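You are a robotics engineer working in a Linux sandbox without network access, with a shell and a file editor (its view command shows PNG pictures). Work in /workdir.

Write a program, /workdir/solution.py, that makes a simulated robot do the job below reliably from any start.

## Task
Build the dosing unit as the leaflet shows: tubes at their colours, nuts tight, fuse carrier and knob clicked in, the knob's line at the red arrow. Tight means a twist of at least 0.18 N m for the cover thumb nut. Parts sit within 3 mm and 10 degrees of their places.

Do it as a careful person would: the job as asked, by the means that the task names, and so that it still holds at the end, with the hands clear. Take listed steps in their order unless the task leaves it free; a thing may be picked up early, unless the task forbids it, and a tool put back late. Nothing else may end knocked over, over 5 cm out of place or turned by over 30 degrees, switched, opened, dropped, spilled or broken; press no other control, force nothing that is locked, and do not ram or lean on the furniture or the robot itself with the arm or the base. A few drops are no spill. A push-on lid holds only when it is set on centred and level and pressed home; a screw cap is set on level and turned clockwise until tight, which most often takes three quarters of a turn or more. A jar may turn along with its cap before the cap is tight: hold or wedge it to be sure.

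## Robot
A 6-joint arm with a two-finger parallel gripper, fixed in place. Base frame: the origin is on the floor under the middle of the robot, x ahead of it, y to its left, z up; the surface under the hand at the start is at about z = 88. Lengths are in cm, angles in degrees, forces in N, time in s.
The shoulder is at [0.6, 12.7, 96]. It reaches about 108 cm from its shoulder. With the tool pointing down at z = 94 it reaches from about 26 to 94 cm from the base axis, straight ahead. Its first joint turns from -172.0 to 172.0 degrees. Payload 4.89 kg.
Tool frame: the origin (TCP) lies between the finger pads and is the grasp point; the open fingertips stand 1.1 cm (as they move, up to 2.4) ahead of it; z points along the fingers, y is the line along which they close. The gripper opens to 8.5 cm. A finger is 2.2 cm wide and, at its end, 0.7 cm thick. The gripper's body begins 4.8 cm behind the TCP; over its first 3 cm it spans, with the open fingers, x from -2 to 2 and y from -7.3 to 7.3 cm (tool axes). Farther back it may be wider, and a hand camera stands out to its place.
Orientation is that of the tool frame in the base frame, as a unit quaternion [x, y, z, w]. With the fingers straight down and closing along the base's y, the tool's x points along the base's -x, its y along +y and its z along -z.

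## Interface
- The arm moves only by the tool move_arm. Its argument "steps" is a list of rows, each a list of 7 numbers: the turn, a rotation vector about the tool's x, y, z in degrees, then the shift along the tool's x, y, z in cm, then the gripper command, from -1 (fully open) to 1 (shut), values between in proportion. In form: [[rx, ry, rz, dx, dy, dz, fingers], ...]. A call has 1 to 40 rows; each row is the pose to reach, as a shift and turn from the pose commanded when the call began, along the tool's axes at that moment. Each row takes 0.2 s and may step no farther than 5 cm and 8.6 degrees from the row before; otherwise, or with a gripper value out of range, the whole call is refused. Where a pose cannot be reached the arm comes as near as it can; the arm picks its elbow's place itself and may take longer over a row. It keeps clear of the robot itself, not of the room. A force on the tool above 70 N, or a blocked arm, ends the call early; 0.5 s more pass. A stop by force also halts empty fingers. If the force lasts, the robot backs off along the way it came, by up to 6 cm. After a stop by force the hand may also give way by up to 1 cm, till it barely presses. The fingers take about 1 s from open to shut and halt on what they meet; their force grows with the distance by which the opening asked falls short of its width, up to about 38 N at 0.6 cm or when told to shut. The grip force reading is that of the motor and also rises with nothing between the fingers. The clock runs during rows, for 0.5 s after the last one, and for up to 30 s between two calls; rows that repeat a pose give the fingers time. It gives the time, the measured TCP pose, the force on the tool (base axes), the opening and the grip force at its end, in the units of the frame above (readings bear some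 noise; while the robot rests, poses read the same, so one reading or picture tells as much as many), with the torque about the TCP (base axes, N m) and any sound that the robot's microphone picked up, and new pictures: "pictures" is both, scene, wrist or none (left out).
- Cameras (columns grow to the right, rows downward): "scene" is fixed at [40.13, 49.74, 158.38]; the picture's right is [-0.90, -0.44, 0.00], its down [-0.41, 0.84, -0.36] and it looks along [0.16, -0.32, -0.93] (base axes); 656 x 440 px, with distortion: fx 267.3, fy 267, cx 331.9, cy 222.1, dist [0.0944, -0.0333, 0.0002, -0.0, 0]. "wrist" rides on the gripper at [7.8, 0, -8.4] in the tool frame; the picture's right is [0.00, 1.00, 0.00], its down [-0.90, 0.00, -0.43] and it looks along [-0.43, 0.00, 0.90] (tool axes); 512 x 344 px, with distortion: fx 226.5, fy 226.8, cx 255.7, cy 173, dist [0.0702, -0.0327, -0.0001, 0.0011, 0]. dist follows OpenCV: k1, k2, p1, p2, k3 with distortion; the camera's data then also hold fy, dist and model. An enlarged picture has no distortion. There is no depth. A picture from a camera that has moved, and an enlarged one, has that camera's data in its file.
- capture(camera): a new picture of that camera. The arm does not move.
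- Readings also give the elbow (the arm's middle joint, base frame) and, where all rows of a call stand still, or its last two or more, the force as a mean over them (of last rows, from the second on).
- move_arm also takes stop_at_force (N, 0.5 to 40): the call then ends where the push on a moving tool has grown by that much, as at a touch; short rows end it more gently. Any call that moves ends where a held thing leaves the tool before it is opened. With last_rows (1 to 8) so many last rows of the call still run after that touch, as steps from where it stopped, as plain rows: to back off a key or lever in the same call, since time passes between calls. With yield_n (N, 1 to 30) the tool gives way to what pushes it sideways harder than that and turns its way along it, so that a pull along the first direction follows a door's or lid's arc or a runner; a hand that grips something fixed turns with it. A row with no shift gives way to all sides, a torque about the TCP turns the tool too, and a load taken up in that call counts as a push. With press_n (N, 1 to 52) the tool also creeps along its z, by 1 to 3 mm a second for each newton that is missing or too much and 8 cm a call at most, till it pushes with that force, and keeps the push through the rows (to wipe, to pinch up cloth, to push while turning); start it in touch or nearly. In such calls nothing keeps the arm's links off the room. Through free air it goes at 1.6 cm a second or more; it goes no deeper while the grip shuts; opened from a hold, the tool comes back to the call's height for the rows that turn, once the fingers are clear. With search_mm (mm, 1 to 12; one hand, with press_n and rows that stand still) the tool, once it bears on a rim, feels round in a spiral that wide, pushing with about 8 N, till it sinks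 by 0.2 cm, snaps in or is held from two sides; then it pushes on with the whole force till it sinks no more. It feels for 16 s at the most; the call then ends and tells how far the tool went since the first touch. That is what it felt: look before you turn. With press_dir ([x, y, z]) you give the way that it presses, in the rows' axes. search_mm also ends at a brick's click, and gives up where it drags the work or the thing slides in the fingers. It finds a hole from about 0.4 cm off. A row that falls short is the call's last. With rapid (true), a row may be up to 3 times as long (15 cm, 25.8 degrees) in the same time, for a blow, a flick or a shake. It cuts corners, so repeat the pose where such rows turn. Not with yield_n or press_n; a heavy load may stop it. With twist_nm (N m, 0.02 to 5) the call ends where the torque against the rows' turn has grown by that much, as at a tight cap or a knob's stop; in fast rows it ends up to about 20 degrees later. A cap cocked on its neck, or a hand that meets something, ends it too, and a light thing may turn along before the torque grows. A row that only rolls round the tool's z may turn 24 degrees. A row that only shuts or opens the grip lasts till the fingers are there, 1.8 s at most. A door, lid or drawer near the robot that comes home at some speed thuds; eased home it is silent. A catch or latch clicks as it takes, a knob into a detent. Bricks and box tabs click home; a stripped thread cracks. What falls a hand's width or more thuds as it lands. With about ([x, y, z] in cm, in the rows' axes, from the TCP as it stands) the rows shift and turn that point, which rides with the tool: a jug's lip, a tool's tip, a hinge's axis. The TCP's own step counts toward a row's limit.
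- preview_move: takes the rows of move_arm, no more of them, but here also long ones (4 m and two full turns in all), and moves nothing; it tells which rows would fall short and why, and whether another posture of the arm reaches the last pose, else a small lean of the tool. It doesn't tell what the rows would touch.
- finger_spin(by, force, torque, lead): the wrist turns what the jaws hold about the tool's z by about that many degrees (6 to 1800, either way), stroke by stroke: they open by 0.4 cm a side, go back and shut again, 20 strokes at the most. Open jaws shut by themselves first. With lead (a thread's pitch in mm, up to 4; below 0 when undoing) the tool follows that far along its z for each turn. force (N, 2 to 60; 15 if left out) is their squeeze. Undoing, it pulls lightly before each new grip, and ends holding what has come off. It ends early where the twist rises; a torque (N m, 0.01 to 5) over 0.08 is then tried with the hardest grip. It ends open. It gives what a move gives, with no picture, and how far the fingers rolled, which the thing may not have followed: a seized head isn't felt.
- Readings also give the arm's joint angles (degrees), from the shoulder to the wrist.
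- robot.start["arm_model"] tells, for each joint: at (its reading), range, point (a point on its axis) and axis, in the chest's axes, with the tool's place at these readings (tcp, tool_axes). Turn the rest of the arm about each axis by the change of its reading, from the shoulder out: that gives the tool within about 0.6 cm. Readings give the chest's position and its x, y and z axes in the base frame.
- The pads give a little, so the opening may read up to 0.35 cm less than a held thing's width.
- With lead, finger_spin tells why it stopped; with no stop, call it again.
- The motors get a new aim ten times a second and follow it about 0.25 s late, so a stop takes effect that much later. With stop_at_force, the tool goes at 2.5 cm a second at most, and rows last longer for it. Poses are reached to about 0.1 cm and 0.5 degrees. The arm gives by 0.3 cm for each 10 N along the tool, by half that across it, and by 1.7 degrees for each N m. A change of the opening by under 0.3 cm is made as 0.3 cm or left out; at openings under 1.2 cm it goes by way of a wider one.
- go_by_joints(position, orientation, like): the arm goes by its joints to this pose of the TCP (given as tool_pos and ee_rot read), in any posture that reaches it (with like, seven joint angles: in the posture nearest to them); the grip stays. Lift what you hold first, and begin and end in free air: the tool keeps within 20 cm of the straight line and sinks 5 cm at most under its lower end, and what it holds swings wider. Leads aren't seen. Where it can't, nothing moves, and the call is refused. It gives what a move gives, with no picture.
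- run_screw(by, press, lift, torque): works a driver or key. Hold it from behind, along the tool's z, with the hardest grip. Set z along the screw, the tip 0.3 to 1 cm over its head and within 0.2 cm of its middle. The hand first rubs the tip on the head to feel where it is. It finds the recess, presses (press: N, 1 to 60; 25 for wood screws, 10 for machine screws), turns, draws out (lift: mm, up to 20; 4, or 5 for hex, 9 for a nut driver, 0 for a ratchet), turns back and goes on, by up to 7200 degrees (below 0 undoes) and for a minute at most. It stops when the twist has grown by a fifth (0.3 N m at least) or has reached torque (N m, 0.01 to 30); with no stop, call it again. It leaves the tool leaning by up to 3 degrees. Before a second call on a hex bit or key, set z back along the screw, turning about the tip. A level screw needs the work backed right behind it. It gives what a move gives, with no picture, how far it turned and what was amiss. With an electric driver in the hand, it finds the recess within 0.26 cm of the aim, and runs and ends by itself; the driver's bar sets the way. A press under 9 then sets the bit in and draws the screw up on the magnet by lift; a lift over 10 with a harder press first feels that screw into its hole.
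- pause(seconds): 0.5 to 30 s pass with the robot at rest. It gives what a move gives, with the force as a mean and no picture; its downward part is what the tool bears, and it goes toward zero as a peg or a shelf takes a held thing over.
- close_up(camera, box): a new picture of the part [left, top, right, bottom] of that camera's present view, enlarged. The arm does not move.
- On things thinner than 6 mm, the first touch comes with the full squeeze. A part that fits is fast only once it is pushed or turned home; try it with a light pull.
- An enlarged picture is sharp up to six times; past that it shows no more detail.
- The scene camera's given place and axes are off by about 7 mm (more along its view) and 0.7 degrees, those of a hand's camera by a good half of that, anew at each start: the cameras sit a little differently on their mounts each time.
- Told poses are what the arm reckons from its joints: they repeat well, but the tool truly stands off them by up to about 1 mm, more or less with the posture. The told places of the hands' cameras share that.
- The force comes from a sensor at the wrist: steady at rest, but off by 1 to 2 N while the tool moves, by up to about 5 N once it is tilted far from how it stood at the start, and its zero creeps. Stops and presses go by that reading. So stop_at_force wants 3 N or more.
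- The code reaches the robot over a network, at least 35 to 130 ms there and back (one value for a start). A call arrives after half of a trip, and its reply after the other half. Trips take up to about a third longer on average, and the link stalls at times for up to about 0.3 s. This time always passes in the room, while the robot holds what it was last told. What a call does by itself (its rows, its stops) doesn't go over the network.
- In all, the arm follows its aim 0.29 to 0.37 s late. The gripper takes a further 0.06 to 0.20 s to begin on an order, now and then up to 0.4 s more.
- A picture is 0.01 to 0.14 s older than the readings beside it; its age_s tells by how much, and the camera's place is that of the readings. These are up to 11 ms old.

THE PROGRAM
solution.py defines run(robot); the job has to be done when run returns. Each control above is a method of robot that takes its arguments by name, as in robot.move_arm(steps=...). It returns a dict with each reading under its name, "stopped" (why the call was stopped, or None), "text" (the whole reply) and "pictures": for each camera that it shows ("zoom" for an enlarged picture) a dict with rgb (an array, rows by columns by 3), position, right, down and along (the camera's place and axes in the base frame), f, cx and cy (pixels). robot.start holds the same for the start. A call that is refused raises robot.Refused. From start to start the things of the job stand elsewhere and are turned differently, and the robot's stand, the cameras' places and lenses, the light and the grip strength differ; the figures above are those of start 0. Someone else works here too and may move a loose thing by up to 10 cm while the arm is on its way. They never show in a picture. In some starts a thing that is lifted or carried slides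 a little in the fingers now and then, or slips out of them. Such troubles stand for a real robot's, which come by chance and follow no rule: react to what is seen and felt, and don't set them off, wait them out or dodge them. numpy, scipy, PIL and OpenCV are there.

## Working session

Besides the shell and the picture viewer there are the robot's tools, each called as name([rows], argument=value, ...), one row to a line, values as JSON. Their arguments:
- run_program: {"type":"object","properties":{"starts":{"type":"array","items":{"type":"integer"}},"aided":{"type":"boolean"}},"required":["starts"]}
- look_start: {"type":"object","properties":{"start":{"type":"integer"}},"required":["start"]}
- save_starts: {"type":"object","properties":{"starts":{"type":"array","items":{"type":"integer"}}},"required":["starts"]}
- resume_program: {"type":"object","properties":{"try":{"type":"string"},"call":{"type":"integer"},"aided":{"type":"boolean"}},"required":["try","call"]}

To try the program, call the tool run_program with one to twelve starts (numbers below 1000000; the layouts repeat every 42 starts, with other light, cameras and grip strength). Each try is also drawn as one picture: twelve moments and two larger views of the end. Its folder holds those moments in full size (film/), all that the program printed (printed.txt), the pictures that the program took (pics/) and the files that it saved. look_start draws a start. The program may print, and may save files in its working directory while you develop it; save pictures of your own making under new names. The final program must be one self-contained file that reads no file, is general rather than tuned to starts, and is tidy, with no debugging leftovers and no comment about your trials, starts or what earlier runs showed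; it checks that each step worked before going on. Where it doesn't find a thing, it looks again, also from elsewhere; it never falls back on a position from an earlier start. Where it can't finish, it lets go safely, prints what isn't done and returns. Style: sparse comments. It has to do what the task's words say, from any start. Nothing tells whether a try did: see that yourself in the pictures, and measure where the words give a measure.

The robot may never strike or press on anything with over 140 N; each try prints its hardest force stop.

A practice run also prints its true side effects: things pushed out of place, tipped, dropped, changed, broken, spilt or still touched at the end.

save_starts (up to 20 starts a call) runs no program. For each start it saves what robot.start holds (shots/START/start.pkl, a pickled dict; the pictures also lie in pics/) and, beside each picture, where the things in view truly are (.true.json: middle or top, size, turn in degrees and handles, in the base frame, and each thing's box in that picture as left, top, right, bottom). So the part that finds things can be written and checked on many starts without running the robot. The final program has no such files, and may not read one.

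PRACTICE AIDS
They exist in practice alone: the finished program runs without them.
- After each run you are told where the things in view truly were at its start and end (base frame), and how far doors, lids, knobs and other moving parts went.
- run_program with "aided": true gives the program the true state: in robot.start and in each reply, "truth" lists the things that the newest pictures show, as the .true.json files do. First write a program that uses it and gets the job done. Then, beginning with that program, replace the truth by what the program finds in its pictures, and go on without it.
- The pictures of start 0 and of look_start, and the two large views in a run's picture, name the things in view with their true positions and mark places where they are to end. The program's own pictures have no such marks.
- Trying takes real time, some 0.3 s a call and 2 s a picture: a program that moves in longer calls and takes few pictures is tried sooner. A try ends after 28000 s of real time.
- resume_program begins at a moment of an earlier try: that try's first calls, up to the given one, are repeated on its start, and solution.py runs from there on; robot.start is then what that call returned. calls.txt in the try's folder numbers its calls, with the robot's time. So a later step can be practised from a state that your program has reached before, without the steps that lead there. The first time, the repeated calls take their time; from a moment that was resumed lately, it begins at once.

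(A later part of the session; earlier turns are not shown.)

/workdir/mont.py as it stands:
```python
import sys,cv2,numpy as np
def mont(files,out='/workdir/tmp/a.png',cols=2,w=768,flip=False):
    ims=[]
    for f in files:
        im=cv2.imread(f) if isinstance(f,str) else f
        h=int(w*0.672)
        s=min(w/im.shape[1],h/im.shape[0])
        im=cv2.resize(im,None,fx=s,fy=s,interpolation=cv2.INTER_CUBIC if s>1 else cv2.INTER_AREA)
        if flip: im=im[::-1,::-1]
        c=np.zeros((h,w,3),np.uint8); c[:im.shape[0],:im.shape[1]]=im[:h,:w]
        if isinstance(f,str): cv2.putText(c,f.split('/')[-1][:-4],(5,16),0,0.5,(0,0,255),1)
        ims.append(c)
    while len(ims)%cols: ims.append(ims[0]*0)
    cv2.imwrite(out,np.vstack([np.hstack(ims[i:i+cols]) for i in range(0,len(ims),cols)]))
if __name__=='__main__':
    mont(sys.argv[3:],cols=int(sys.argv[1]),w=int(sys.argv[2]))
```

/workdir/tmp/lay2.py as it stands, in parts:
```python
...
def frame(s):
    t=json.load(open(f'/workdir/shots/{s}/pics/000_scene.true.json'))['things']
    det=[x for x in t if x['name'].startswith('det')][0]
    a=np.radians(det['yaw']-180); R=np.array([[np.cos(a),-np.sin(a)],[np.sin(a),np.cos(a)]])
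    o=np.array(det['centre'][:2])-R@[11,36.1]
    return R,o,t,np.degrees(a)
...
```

View /workdir/tmp/a.png

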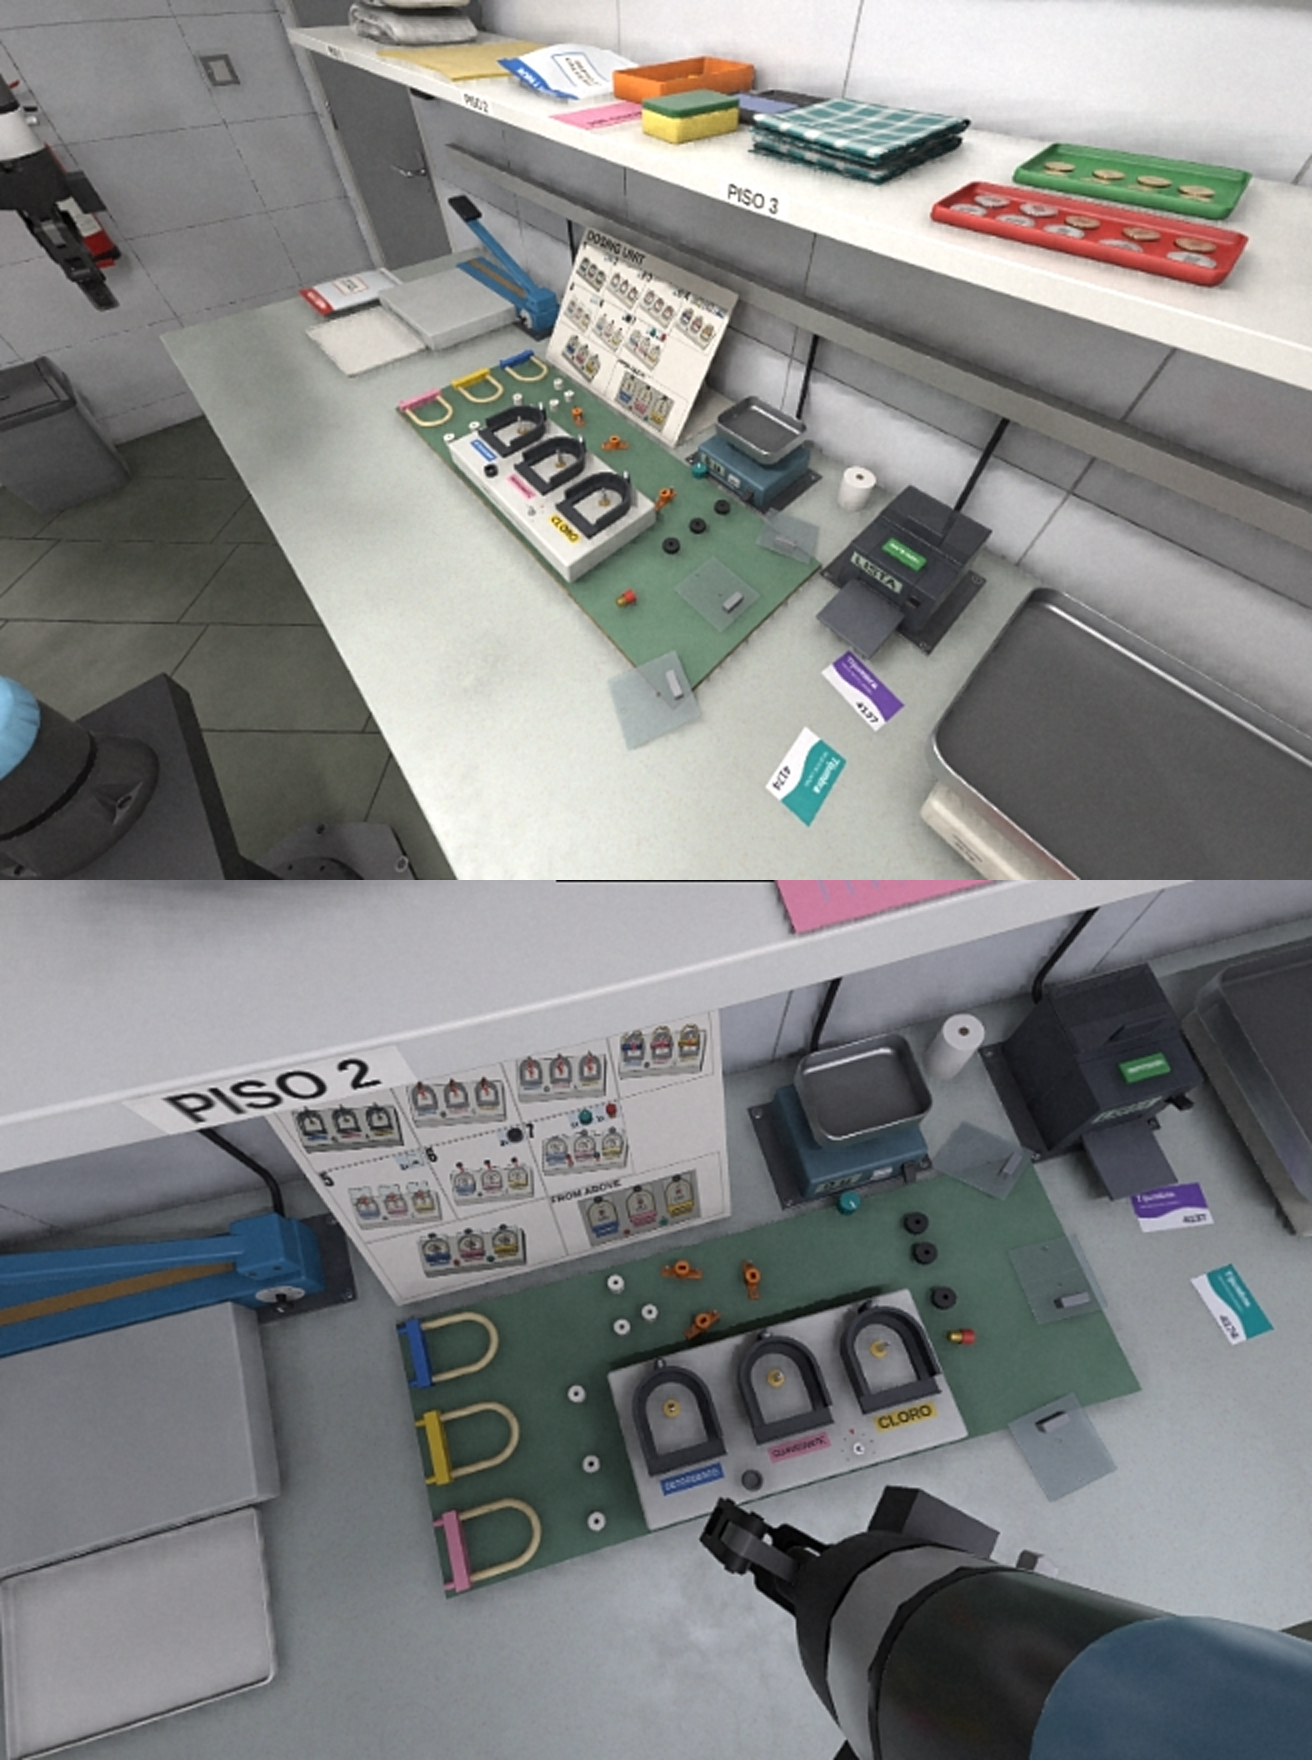

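```bash
cd /workdir && cat > tmp/tri.py <<'EOF'
import sys; sys.path.insert(0,'/workdir/tmp')
from lay2 import *
def ray(s,uv):
    R,o,t,a=frame(s); c=pickle.load(open(f'shots/{s}/start.pkl','rb'))['pictures']['scene']
    K=np.array([[c['f'],0,c['cx']],[0,c['fy'],c['cy']],[0,0,1]])
    x,y=cv2.undistortPoints(np.array([[uv]],float),K,c['dist'])[0,0]
    d=c['along']+x*c['right']+y*c['down']; p=c['position']
    return np.r_[R.T@(p[:2]-o),p[2]],np.r_[R.T@d[:2],d[2]]/np.linalg.norm(d)
def tri(a,b):
    rs=[ray(7,(a[0]/2,a[1]/2)),ray(5,(b[0]/2,(b[1]-880)/2))]
    A=sum(np.eye(3)-np.outer(d,d) for p,d in rs); B=sum((np.eye(3)-np.outer(d,d))@p for p,d in rs)
    X=np.linalg.solve(A,B); return X.round(1),round(np.linalg.norm(np.cross(X-rs[0][0],rs[0][1])),1)
def line(a,b):
    rs=[ray(7,(a[0]/2,a[1]/2)),ray(5,(b[0]/2,(b[1]-880)/2))]
    t=np.linalg.solve(np.c_[rs[0][1][[0,2]],-rs[1][1][[0,2]]],(rs[1][0]-rs[0][0])[[0,2]]); return (rs[0][0]+t[0]*rs[0][1]).round(1)
print('shelf low',line((816,232),(720,1010)),line((1175,347),(205,1128)))
for n,a,b in [('leaf br',(678,445),(731,1214)),('mat fl',(395,409),(445,1596)),('mat br',(820,565),(1035,1155)),('unit fr top',(570,570),(966,1428)),('unit br top',(656,511),(910,1291)),
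 ('pan fr',(770,452),(925,1115)),('pan fl',(718,416),(822,1143)),('scale fr top',(775,490),(928,1150)),('scale fl top',(706,447),(815,1178)),('plate fr',(778,522),(925,1178)),('printer plate fl',(820,574),(1035,1160)),('printer top fl',(868,545),(1090,1095)),('printer top bl',(908,487),(1040,997)),('tray fl',(817,623),(1114,1198)),('tray fr',(868,656),(1178,1179)),('sealer box fr',(432,338),(258,1498)),('sealer box br',(512,310),(235,1302)),('tray2',(352,376),(272,1680))]:
    print(n,tri(a,b))
EOF
python3 tmp/tri.py
```

```text
shelf low [  6.6 -32.5 139.8] [  6.9 -58.3 139.5]
leaf br (array([21.1, -0.6, 84.7]), np.float64(0.6))
mat fl (array([-15.1,  43.5,  88. ]), np.float64(0.3))
mat br (array([ 15.8, -38. ,  88.4]), np.float64(0.1))
unit fr top (array([-13.6, -15.4,  91.8]), np.float64(0.4))
unit br top (array([  2.7, -15.4,  91.9]), np.float64(0.1))
pan fr (array([ 21.3, -22. ,  97.1]), np.float64(0.4))
pan fl (array([ 21.5, -10. ,  97.3]), np.float64(0.7))
scale fr top (array([ 20. , -24.8,  91. ]), np.float64(0.8))
scale fl top (array([19.5, -9.9, 91.6]), np.float64(0.2))
plate fr (array([ 19. , -26.8,  85.1]), np.float64(1.1))
printer plate fl (array([ 15.4, -38.6,  87.2]), np.float64(0.2))
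printer top fl (array([ 19.2, -42.3,  94.3]), np.float64(0.1))
printer top bl (array([ 32.1, -40.7,  95.8]), np.float64(0.2))
tray fl (array([  7.2, -43.6,  89.2]), np.float64(0.4))
tray fr (array([  7.4, -50.8,  90.1]), np.float64(0.2))
sealer box fr (array([ 0.6, 58.6, 91.5]), np.float64(0.1))
sealer box br (array([22.1, 58.8, 91.2]), np.float64(0.6))
tray2 (array([-17.2,  61.3,  88. ]), np.float64(0.2))
```

```bash
cd /workdir && cat > exlib.py <<'EOF'
import numpy as np, pickle, json
from scipy.spatial.transform import Rotation as Rot

def down(yaw, lean=0):
    return Rot.from_euler('z', yaw, degrees=True) * Rot.from_euler('y', -lean, degrees=True) * Rot.from_quat([0,1,0,0])
CAMP=np.array([7.63,-0.03,-8.51])
CAMR=np.array([[0,1,0],[-0.9028,0,-0.4301],[-0.4301,0,0.9028]])
class Arm:
    def __init__(s, robot):
        s.r = robot; s.log=[]; s.take(robot.start); s.g = -1
    def take(s,r,tag=''):
        s.last=r; s.p = np.array(r['tool_pos'], float); s.R = Rot.from_quat(r['ee_rot'])
        skip=('chest','elbow','joints allow')
        print(tag,' | '.join(l for l in r['text'].split('\n') if not l.startswith(skip)))
        return r
    def go(s, p=None, R=None, w=None, step=4, **kw):
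        p = s.p if p is None else np.array(p, float); R = s.R if R is None else R
        if w is not None: s.g=float(np.clip(1-2*w/8.5,-1,1))
        d = s.R.inv().apply(p - s.p); rv = (s.R.inv() * R).as_rotvec(degrees=True)
        n = int(max(1, np.ceil(np.linalg.norm(d) / step), np.ceil(np.linalg.norm(rv) / 8)))
        rows = [[*(rv * k / n), *(d * k / n), s.g] for k in range(1, n + 1)]
        rows += [rows[-1]]*2
        return s.take(s.r.move_arm(steps=[[float(v) for v in r] for r in rows], **kw),f'go {p.round(2)}')
    def cam(s):
        return s.p+s.R.apply(CAMP), s.R.apply(CAMR)
    def zoom(s,P,rad,tag=''):
        c,A=s.cam(); d=A@(np.array(P)-c); u=226.5*d[0]/d[2]+255.7; v=226.8*d[1]/d[2]+173
        h=max(226.5*rad/d[2],344/12); w=h*512/344
        u=np.clip(u,w,512-w); v=np.clip(v,h,344-h)
        r=s.r.close_up(camera='wrist',box=[float(x) for x in (u-w,v-h,u+w,v+h)])
        s.log.append(dict(tag=tag,pic=r['pictures']['zoom'],p=s.p,q=s.R.as_quat(),truth=r.get('truth'),P=P,j=s.last['joint angles'],w=s.last['gripper_width']))
        print('zoom',tag,r['text'])
        return r
    def view(s,P,dist,yaw,el,rad,tag='',lean=0):
        R=down(yaw,lean)
        d=Rot.from_euler('z',yaw,degrees=True).apply([np.sin(np.radians(el)),0,-np.cos(np.radians(el))])
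        s.go(np.array(P)-d*dist-R.apply(CAMP),R)
        return s.zoom(P,rad,tag)
    def save(s): pickle.dump(s.log,open('log.pkl','wb'))
EOF
cat exlib.py > solution.py; cat >> solution.py <<'EOF'

def run(robot):
    a = Arm(robot)
    a.go([60,10,108],down(0))
    for yaw,el,dist in ((0,0,19),(0,42,22),(-80,42,22),(-160,30,20),(0,20,20),(80,42,22)):
        a.view([67.5,10,95],dist,yaw,el,8,'pump')
        a.zoom([69,10,95],2.5,'shaft'); a.zoom([74,10,97],2.5,'stud')
        a.zoom([67.5,10,95],30,'all') if 0 else None
        r=robot.close_up(camera='wrist',box=[0,0,512,344]); print(r['text'])
        a.log.append(dict(tag='all',pic=r['pictures']['zoom'],p=a.p,q=a.R.as_quat(),truth=r.get('truth'),j=a.last['joint angles']))
    for P,t in (([59.5,16,94],'holder'),([59.5,4,94],'kshaft')):
        for yaw,el,dist in ((80,42,21),(0,0,16),(0,45,21)):
            a.view(P,dist,yaw,el,2.5,t)
    for P,t,rad in (([66.5,-10.5,90.5],'fuse',2),([70,-10.1,90],'nut',2),([81.5,-3.5,90],'knob',2),([72,-20.8,89.5],'cover',6),([82.7,4.4,90.2],'rotor',3),([64.7,34.5,90],'roller',2),([72,46.1,90],'cart',6.5)):
        for yaw,el,dist in ((0,0,20),(0,45,28),(-70,40,26)):
            r=a.view(P,dist,yaw,el,rad,t)
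        print(r['truth'])
    a.save()
EOF
```

```text
(no output)
```

run_program(starts=[0], aided=true)

```text
start 0: the program ran to its end; ended at 98 s after 85 calls; force stops 0; side effects: none; picture: runs/006_start0/film.png
truly, at the start (base frame, cm): pump rotor middle [80.2, 23.5, 90.2], turned 90.0 degrees; pump roller middle [53.3, 34.5, 88.8], turned -96.0 degrees; pump roller middle [77.3, 28.8, 90.0], turned 124.0 degrees; detergent tube cartridge middle [83.0, 46.1, 90.0], turned 180.0 degrees; pump cover middle [60.4, -18.9, 90.0], turned -117.0 degrees; pump rotor middle [79.4, 16.5, 90.2], turned 157.0 degrees; pump roller middle [64.7, 34.5, 90.0], turned 167.0 degrees; pump roller middle [82.2, 31.4, 90.0], turned -52.0 degrees; softener tube cartridge middle [61.0, 46.1, 90.0], turned 180.0 degrees; pump cover middle [72.0, -20.8, 90.0], turned 0.0 degrees; pump rotor middle [82.7, 4.4, 90.2], turned 36.0 degrees; pump roller middle [69.8, 34.4, 90.0], turned -6.0 degrees; pump roller middle [84.5, 34.8, 90.0], turned -90.0 degrees; bleach tube cartridge middle [72.0, 46.1, 90.0], turned 180.0 degrees; pump cover middle [82.3, -20.8, 90.0], turned 0.0 degrees; cover thumb nut middle [70.0, -10.1, 89.9], turned 24.0 degrees
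truly, at the end (base frame, cm): pump roller middle [53.3, 34.5, 88.8], turned -96.0 degrees; pump roller middle [77.3, 28.8, 90.0], turned 124.0 degrees; detergent tube cartridge middle [83.0, 46.1, 90.0], turned 180.0 degrees; pump cover middle [60.4, -18.9, 90.0], turned -117.0 degrees; pump roller middle [64.7, 34.5, 90.0], turned 167.0 degrees; pump roller middle [82.2, 31.4, 90.0], turned -52.0 degrees; softener tube cartridge middle [61.0, 46.1, 90.0], turned 180.0 degrees; pump cover middle [72.0, -20.8, 90.0], turned 0.0 degrees; pump rotor middle [82.7, 4.4, 90.2], turned 36.0 degrees; pump roller middle [69.8, 34.4, 90.0], turned -6.0 degrees; pump roller middle [84.5, 34.8, 90.0], turned -90.0 degrees; bleach tube cartridge middle [72.0, 46.1, 90.0], turned 180.0 degrees; pump cover middle [82.3, -20.8, 90.0], turned 0.0 degrees; cover thumb nut middle [70.0, -10.1, 89.9], turned 24.0 degrees; cover thumb nut middle [78.3, -10.8, 89.9], turned -90.0 degrees; cover thumb nut middle [83.7, -11.7, 89.9], turned -160.0 degrees
_s: 98.1 | tool_pos: [68.92, 54.66, 101.38] | ee_rot: [0.574, 0.819, 0.0, 0.0] | ft_force: [-2.0, -0.4, -0.7] | mean force: [-1.69, -0.22, -0.52] | wrist_torque: [0.04, -0.32, 0.01] | gripper_width: 8.52 | grasp_force: 0.0 | joint angles: [31.7, 51.4, 0.0, 34.2, 85.5, 89.9, 101.8]
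zoom cart 2.97 times; it has an f, cx and cy of its own
[{'name': 'pump rotor', 'centre': [80.2, 23.5, 90.2], 'size': [1.6, 4.8, 2.0], 'yaw': 90.0, 'tilt': 0, 'foot_top_z': [89.2, 91.2]}, {'name': 'pump roller', 'centre': [53.3, 34.5, 88.8], 'size': [1.8, 1.8, 1.7], 'yaw': -96.0, 'tilt': 90, 'foot_top_z': [87.7, 90.0]}, {'name': 'pump roller', 'centre': [77.3, 28.8, 90.0], 'size': [1.8, 1.8, 1.7], 'yaw': 124.0, 'tilt': 0, 'foot_top_z': [89.2, 90.9]}, {'name': 'detergent tube cartridge', 'centre': [83.0, 46.1, 90.0], 'size': [8.0, 10.7, 1.9], 'yaw': 180.0, 'tilt': 0, 'foot_top_z': [89.0, 90.9]}, {'name': 'pump cover', 'centre': [60.4, -18.9, 90.0], 'size': [8.4, 9.4, 1.7], 'yaw': -117.0, 'tilt': 0, 'foot_top_z': [89.2, 90.9]}, {'name': 'pump rotor', 'centre': [79.4, 16.5, 90.2], 'size': [1.6, 4.8, 2.0], 'yaw': 157.0, 'tilt': 0, 'foot_top_z': [89.2, 91.2]}, {'name': 'pump roller', 'centre': [64.7, 34.5, 90.0], 'size': [1.8, 1.8, 1.7], 'yaw': 167.0, 'tilt': 0, 'foot_top_z': [89.2, 90.9]}, {'name': 'pump roller', 'centre': [82.2, 31.4, 90.0], 'size': [1.8, 1.8, 1.7], 'yaw': -52.0, 'tilt': 0, 'foot_top_z': [89.2, 90.9]}, {'name': 'softener tube cartridge', 'centre': [61.0, 46.1, 90.0], 'size': [8.0, 10.7, 1.9], 'yaw': 180.0, 'tilt': 0, 'foot_top_z': [89.0, 90.9]}, {'name': 'pump cover', 'centre': [72.0, -20.8, 90.0], 'size': [8.4, 9.4, 1.7], 'yaw': 0.0, 'tilt': 0, 'foot_top_z': [89.2, 90.9]}, {'name': 'pump rotor', 'centre': [82.7, 4.4, 90.2], 'size': [1.6, 4.8, 2.0], 'yaw': 36.0, 'tilt': 0, 'foot_top_z': [89.2, 91.2]}, {'name': 'pump roller', 'centre': [69.8, 34.4, 90.0], 'size': [1.8, 1.8, 1.7], 'yaw': -6.0, 'tilt': 0, 'foot_top_z': [89.2, 90.9]}, {'name': 'pump roller', 'centre': [84.5, 34.8, 90.0], 'size': [1.8, 1.8, 1.7], 'yaw': -90.0, 'tilt': 0, 'foot_top_z': [89.2, 90.9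]}, {'name': 'bleach tube cartridge', 'centre': [72.0, 46.1, 90.0], 'size': [8.0, 10.7, 1.9], 'yaw': 180.0, 'tilt': 0, 'foot_top_z': [89.0, 90.9]}, {'name': 'pump cover', 'centre': [82.3, -20.8, 90.0], 'size': [8.4, 9.4, 1.7], 'yaw': 0.0, 'tilt': 0, 'foot_top_z': [89.2, 90.9]}, {'name': 'cover thumb nut', 'centre': [70.0, -10.1, 89.9], 'size': [2.5, 2.5, 1.4], 'yaw': 24.0, 'tilt': 0, 'foot_top_z': [89.2, 90.6]}]
```

```bash
cd /workdir/runs/006_start0 && ls; grep -v '^\[' printed.txt | cut -c1-330 | head -40; grep -c lean printed.txt; cd /workdir; cat > showlog.py <<'EOF'
import sys,pickle,cv2
from mont import mont
L=pickle.load(open(sys.argv[1]+'/log.pkl','rb'))
ims=[]
for i,e in enumerate(L):
    if e['tag'] in sys.argv[4:]:
        im=e['pic']['rgb'][:,:,::-1].copy(); cv2.putText(im,f"{i} {e['tag']}",(3,12),0,.4,(0,0,255)); ims.append(im)
mont(ims,cols=int(sys.argv[2]),w=int(sys.argv[3]))
EOF
python3 showlog.py runs/006_start0 2 900 pump; cp tmp/a.png tmp/b.png;  python3 showlog.py runs/006_start0 3 600 shaft stud holder kshaft
```

```text
calls.txt
film
film.png
log.pkl
pics
printed.txt
solution.py
 time_s: 0.0 | tool_pos: [38.1, 28.17, 123.69] | ee_rot: [0.0, 1.0, 0.0, 0.0] | ft_force: [0.0, 0.0, 0.0] | wrist_torque: [0.0, 0.0, 0.0] | gripper_width: 8.52 | grasp_force: 0.0 | joint angles: [23.0, -9.9, 0.0, 85.1, 75.2, 90.0, 23.0]
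go [ 60.  10. 108.] time_s: 2.9 | tool_pos: [60.0, 9.98, 107.97] | ee_rot: [0.0, 1.0, 0.0, 0.0] | ft_force: [-0.2, 0.8, -0.2] | mean force: [-0.02, 0.32, -0.45] | wrist_torque: [-0.1, -0.03, 0.01] | gripper_width: 8.52 | grasp_force: 0.0 | joint angles: [-3.6, 6.2, 0.0, 92.8, 98.9, 90.0, -3.7]
go [ 75.13  10.03 105.49] time_s: 4.8 | tool_pos: [75.15, 10.01, 105.49] | ee_rot: [0.0, 1.0, 0.0, 0.0] | ft_force: [-1.0, 0.0, -0.2] | mean force: [-0.29, 0.08, -0.25] | wrist_torque: [0.0, -0.14, 0.02] | gripper_width: 8.52 | grasp_force: 0.0 | joint angles: [-2.8, 27.4, 0.0, 68.5, 95.9, 90.0, -2.8]
zoom pump 1.67 times; it has an f, cx and cy of its own
zoom shaft 5.45 times; it has an f, cx and cy of its own
zoom stud 5.53 times; it has an f, cx and cy of its own
1.02 times; it has an f, cx and cy of its own
go [ 60.41  10.03 102.84] time_s: 7.2 | tool_pos: [60.36, 10.06, 102.87] | ee_rot: [0.0, 1.0, 0.0, 0.0] | ft_force: [0.1, 0.2, -0.9] | mean force: [-0.86, 0.03, -0.87] | wrist_torque: [-0.01, 0.01, 0.02] | gripper_width: 8.52 | grasp_force: 0.0 | joint angles: [-3.5, 8.1, 0.0, 98.2, 106.3, 90.0, -3.5]
zoom pump 2.04 times; it has an f, cx and cy of its own
zoom shaft 6.03 times; it has an f, cx and cy of its own
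zoom stud 6.09 times; it has an f, cx and cy of its own
1.02 times; it has an f, cx and cy of its own
go [ 66.3   16.99 102.84] time_s: 10.9 | tool_pos: [66.29, 17.04, 102.85] | ee_rot: [0.641, 0.767, 0.0, 0.002] | ft_force: [-0.9, 0.3, -0.9] | mean force: [-0.88, 0.22, -0.78] | wrist_torque: [-0.02, -0.14, 0.01] | gripper_width: 8.52 | grasp_force: 0.0 | joint angles: [3.5, 17.9, 0.0, 86.0, 104.1, 90.2, 83.3]
zoom pump 2.04 times; it has an f, cx and cy of its own
zoom shaft 6.03 times; it has an f, cx and cy of its own
zoom stud 6.13 times; it has an f, cx and cy of its own
1.02 times; it has an f, cx and cy of its own
go [ 69.74  10.78 103.81] time_s: 14.6 | tool_pos: [69.74, 10.71, 103.8] | ee_rot: [0.985, 0.172, -0.002, -0.002] | ft_force: [-0.7, 0.3, -0.4] | mean force: [-0.89, 0.31, -0.43] | wrist_torque: [-0.02, -0.08, 0.0] | gripper_width: 8.52 | grasp_force: 0.0 | joint angles: [-2.5, 20.5, 0.0, 80.8, 101.1, 89.8, 157.8]
zoom pump 1.92 times; it has an f, cx and cy of its own
zoom shaft 5.88 times; it has an f, cx and cy of its own
zoom stud 4.73 times; it has an f, cx and cy of its own
1.02 times; it has an f, cx and cy of its own
go [ 68.29  10.03 105.28] time_s: 20.3 | tool_pos: [68.29, 10.06, 105.27] | ee_rot: [0.002, 1.0, -0.001, 0.002] | ft_force: [-0.4, 0.5, -1.2] | mean force: [-0.52, 0.41, -0.99] | wrist_torque: [-0.05, -0.06, 0.0] | gripper_width: 8.52 | grasp_force: 0.1 | joint angles: [-3.0, 17.8, 0.0, 82.5, 100.5, 90.1, -2.8]
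zoom pump 1.92 times; it has an f, cx and cy of its own
zoom shaft 6.01 times; it has an f, cx and cy of its own
zoom stud 6.01 times; it has an f, cx and cy of its own
1.02 times; it has an f, cx and cy of its own
go [ 66.24   3.02 102.84] time_s: 24.0 | tool_pos: [66.28, 3.0, 102.82] | ee_rot: [-0.643, 0.766, 0.003, 0.0] | ft_force: [-0.7, 0.0, 0.2] | mean force: [-0.46, -0.06, 0.22] | wrist_torque: [0.02, -0.1, 0.02] | gripper_width: 8.52 | grasp_force: 0.0 | joint angles: [-10.1, 15.0, 0.0, 89.8, 104.6, 89.8, -90.1]
zoom pump 2.04 times; it has an f, cx and cy of its own
zoom shaft 6.03 times; it has an f, cx and cy of its own
zoom stud 6.12 times; it has an f, cx and cy of its own
1.02 times; it has an f, cx and cy of its own
go [ 58.36   9.68 101.1 ] time_s: 26.1 | tool_pos: [58.35, 9.64, 101.04] | ee_rot: [-0.643, 0.766, -0.002, -0.001] | ft_force: [0.2, -0.3, -0.6] | mean force: [-0.65, 0.1, -0.52] | wrist_torque: [0.08, 0.03, 0.0] | gripper_width: 8.52 | grasp_force: 0.2 | joint angles: [-4.1, 6.1, 0.0, 103.3, 109.5, 90.2, -84.0]
zoom holder 6.03 times; it has an f, cx and cy of its own
go [ 67.13  16.03 101.49] time_s: 29.5 | tool_pos: [67.08, 16.06, 101.5] | ee_rot: [-0.002, 1.0, -0.002, -0.001] | ft_force: [-0.4, -0.2, -0.4] | mean force: [-0.37, -0.29, -0.47] | wrist_torque: [0.03, -0.08, 0.01] | gripper_width: 8.52 | grasp_force: 0.1 | joint angles: [2.5, 19.2, 0.0, 86.2, 105.3, 90.2, 2.3]
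zoom holder 4.45 times; it has an f, cx and cy of its own
go [ 52.28  16.03 100.34] time_s: 31.6 | tool_pos: [52.26, 16.08, 100.29] | ee_rot: [0.001, 1.0, 0.002, 0.002] | ft_force: [-0.1, -0.5, -0.1] | mean force: [-0.77, -0.39, -0.19] | wrist_torque: [0.09, -0.01, 0.01] | gripper_width: 8.52 | grasp_force: 0.1 | joint angles: [3.1, 0.5, 0.0, 110.5, 111.2, 89.7, 3.2]
zoom holder 6.03 times; it has an f, cx and cy of its own
go [ 58.36  -2.32 101.1 ] time_s: 35.0 | tool_pos: [58.41, -2.35, 101.08] | ee_rot: [-0.644, 0.765, -0.001, -0.001] | ft_force: [-0.7, -0.2, -0.8] | mean force: [-0.67, -0.45, -0.58] | wrist_torque: [0.03, -0.07, 0.02] | gripper_width: 8.52 | grasp_force: 0.0 | joint angles: [-17.3, 5.1, 0.0, 104.3, 109.4, 90.1, -97.6]
zoom kshaft 6.03 times; it has an f, cx and cy of its own
0
```

View /workdir/tmp/b.png

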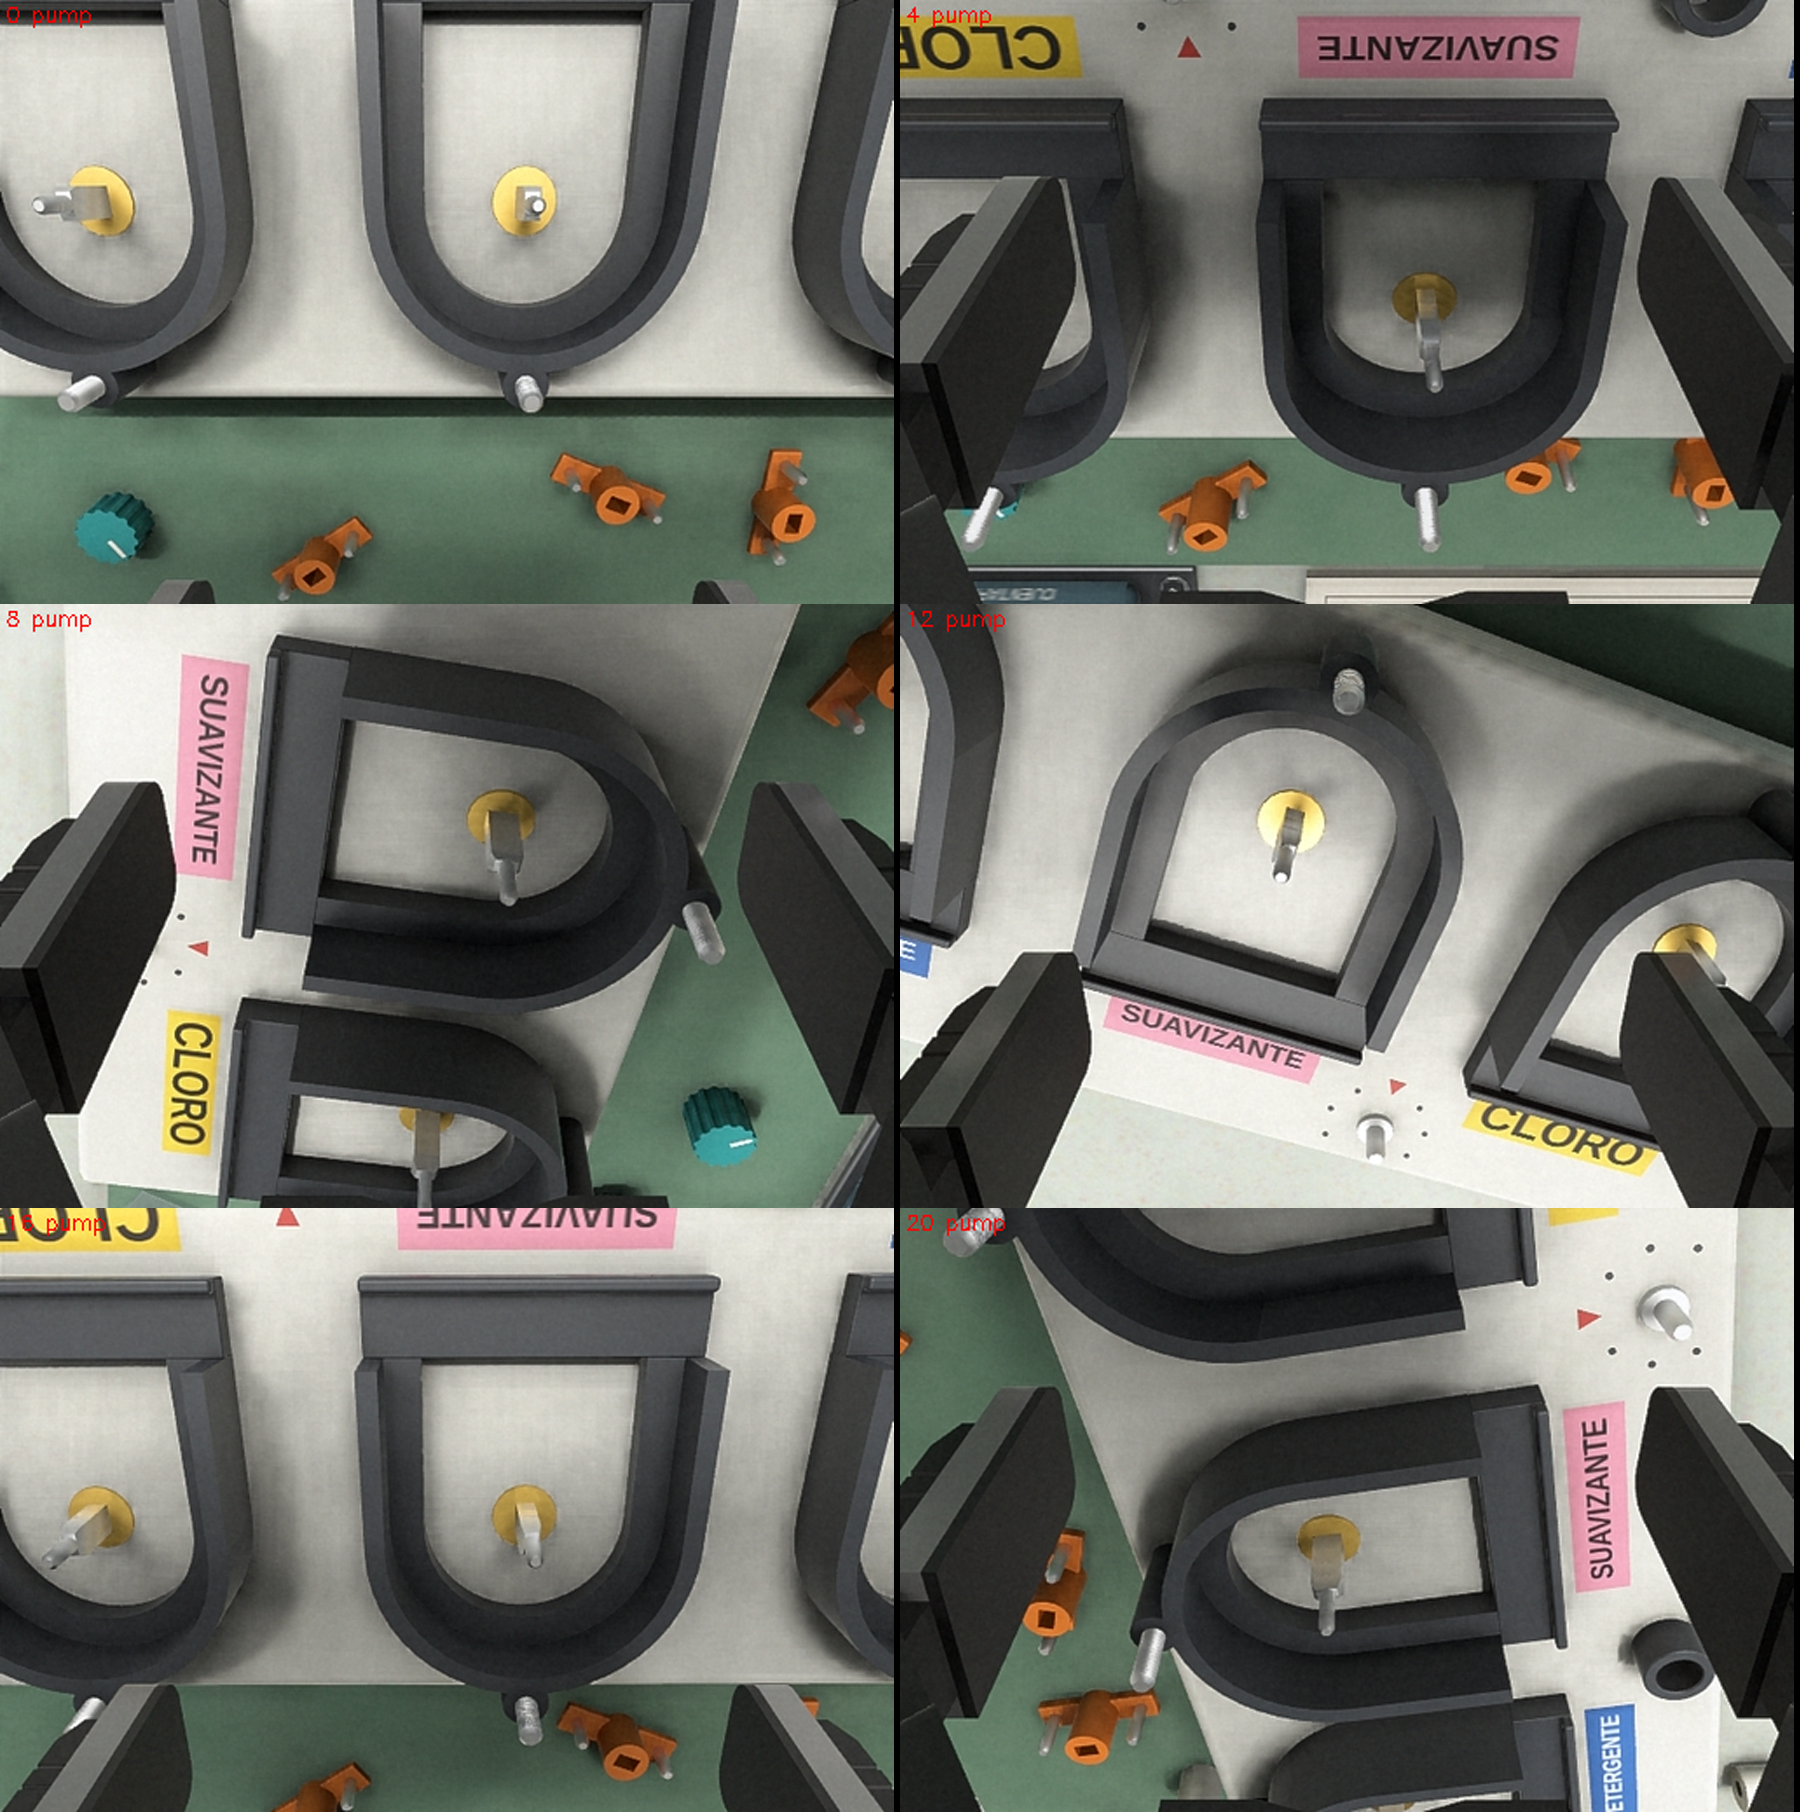

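View /workdir/tmp/a.png

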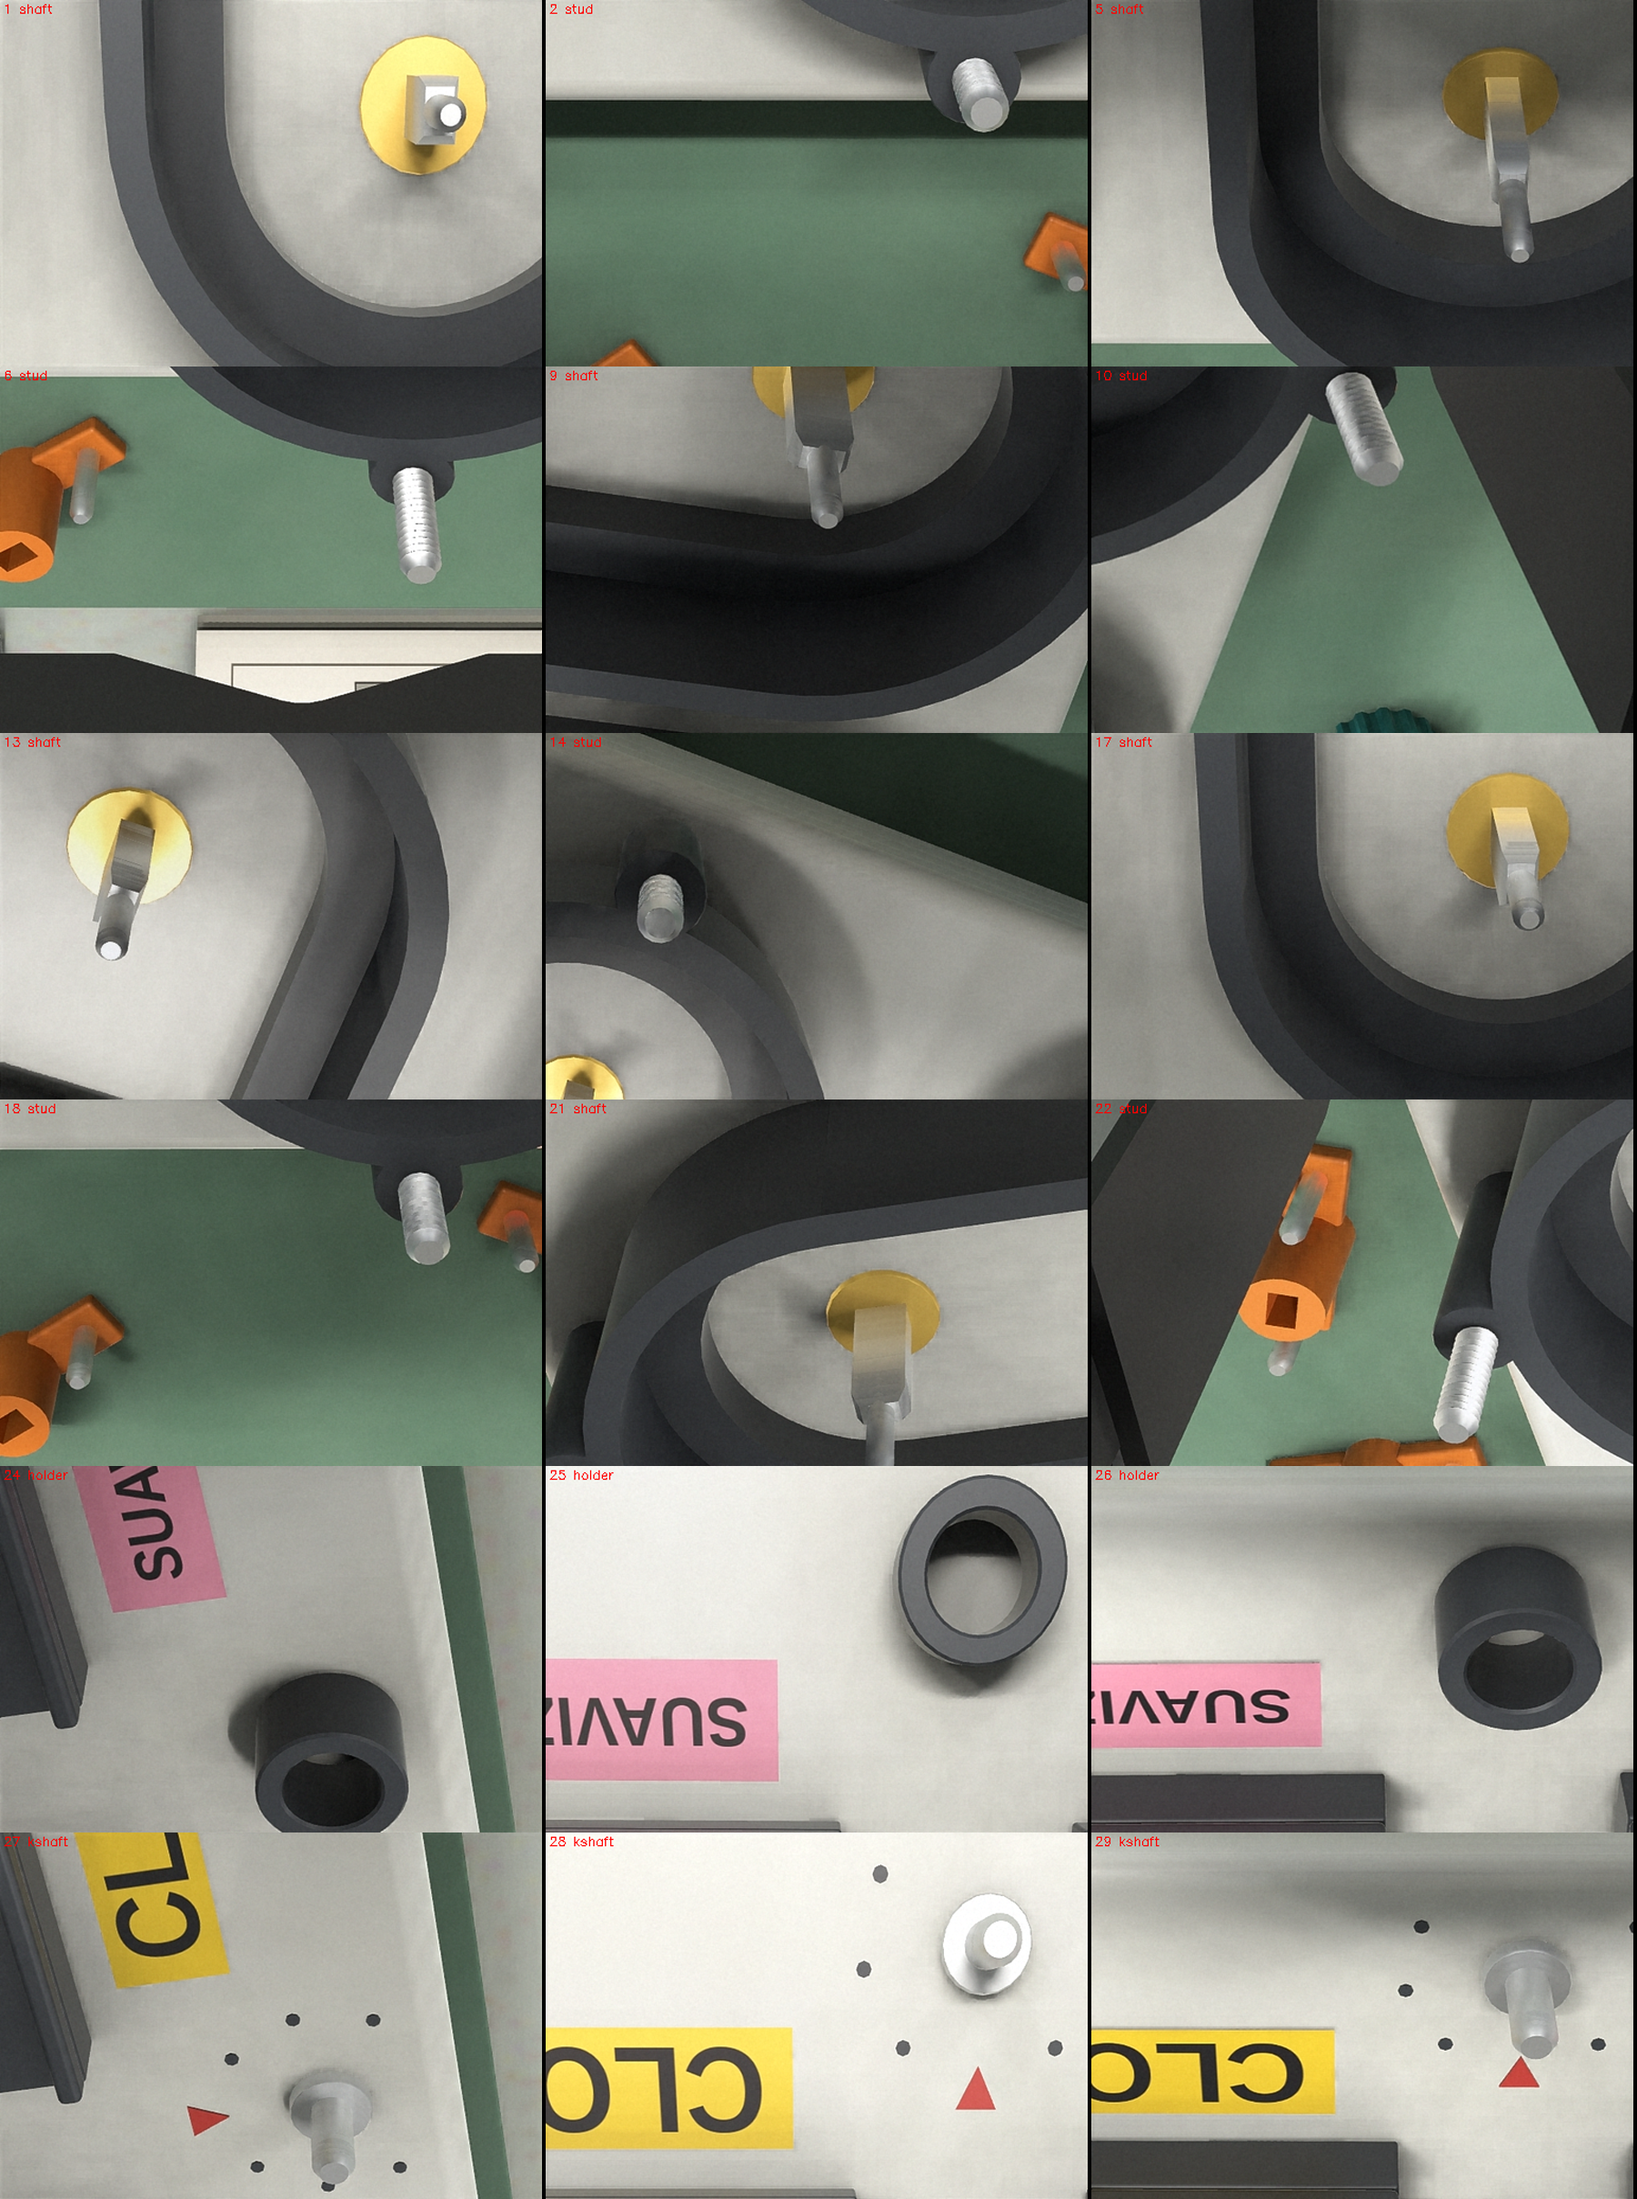

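```bash
cd /workdir; python3 showlog.py runs/006_start0 3 520 fuse nut knob cover rotor roller cart
```

```text
(no output)
```

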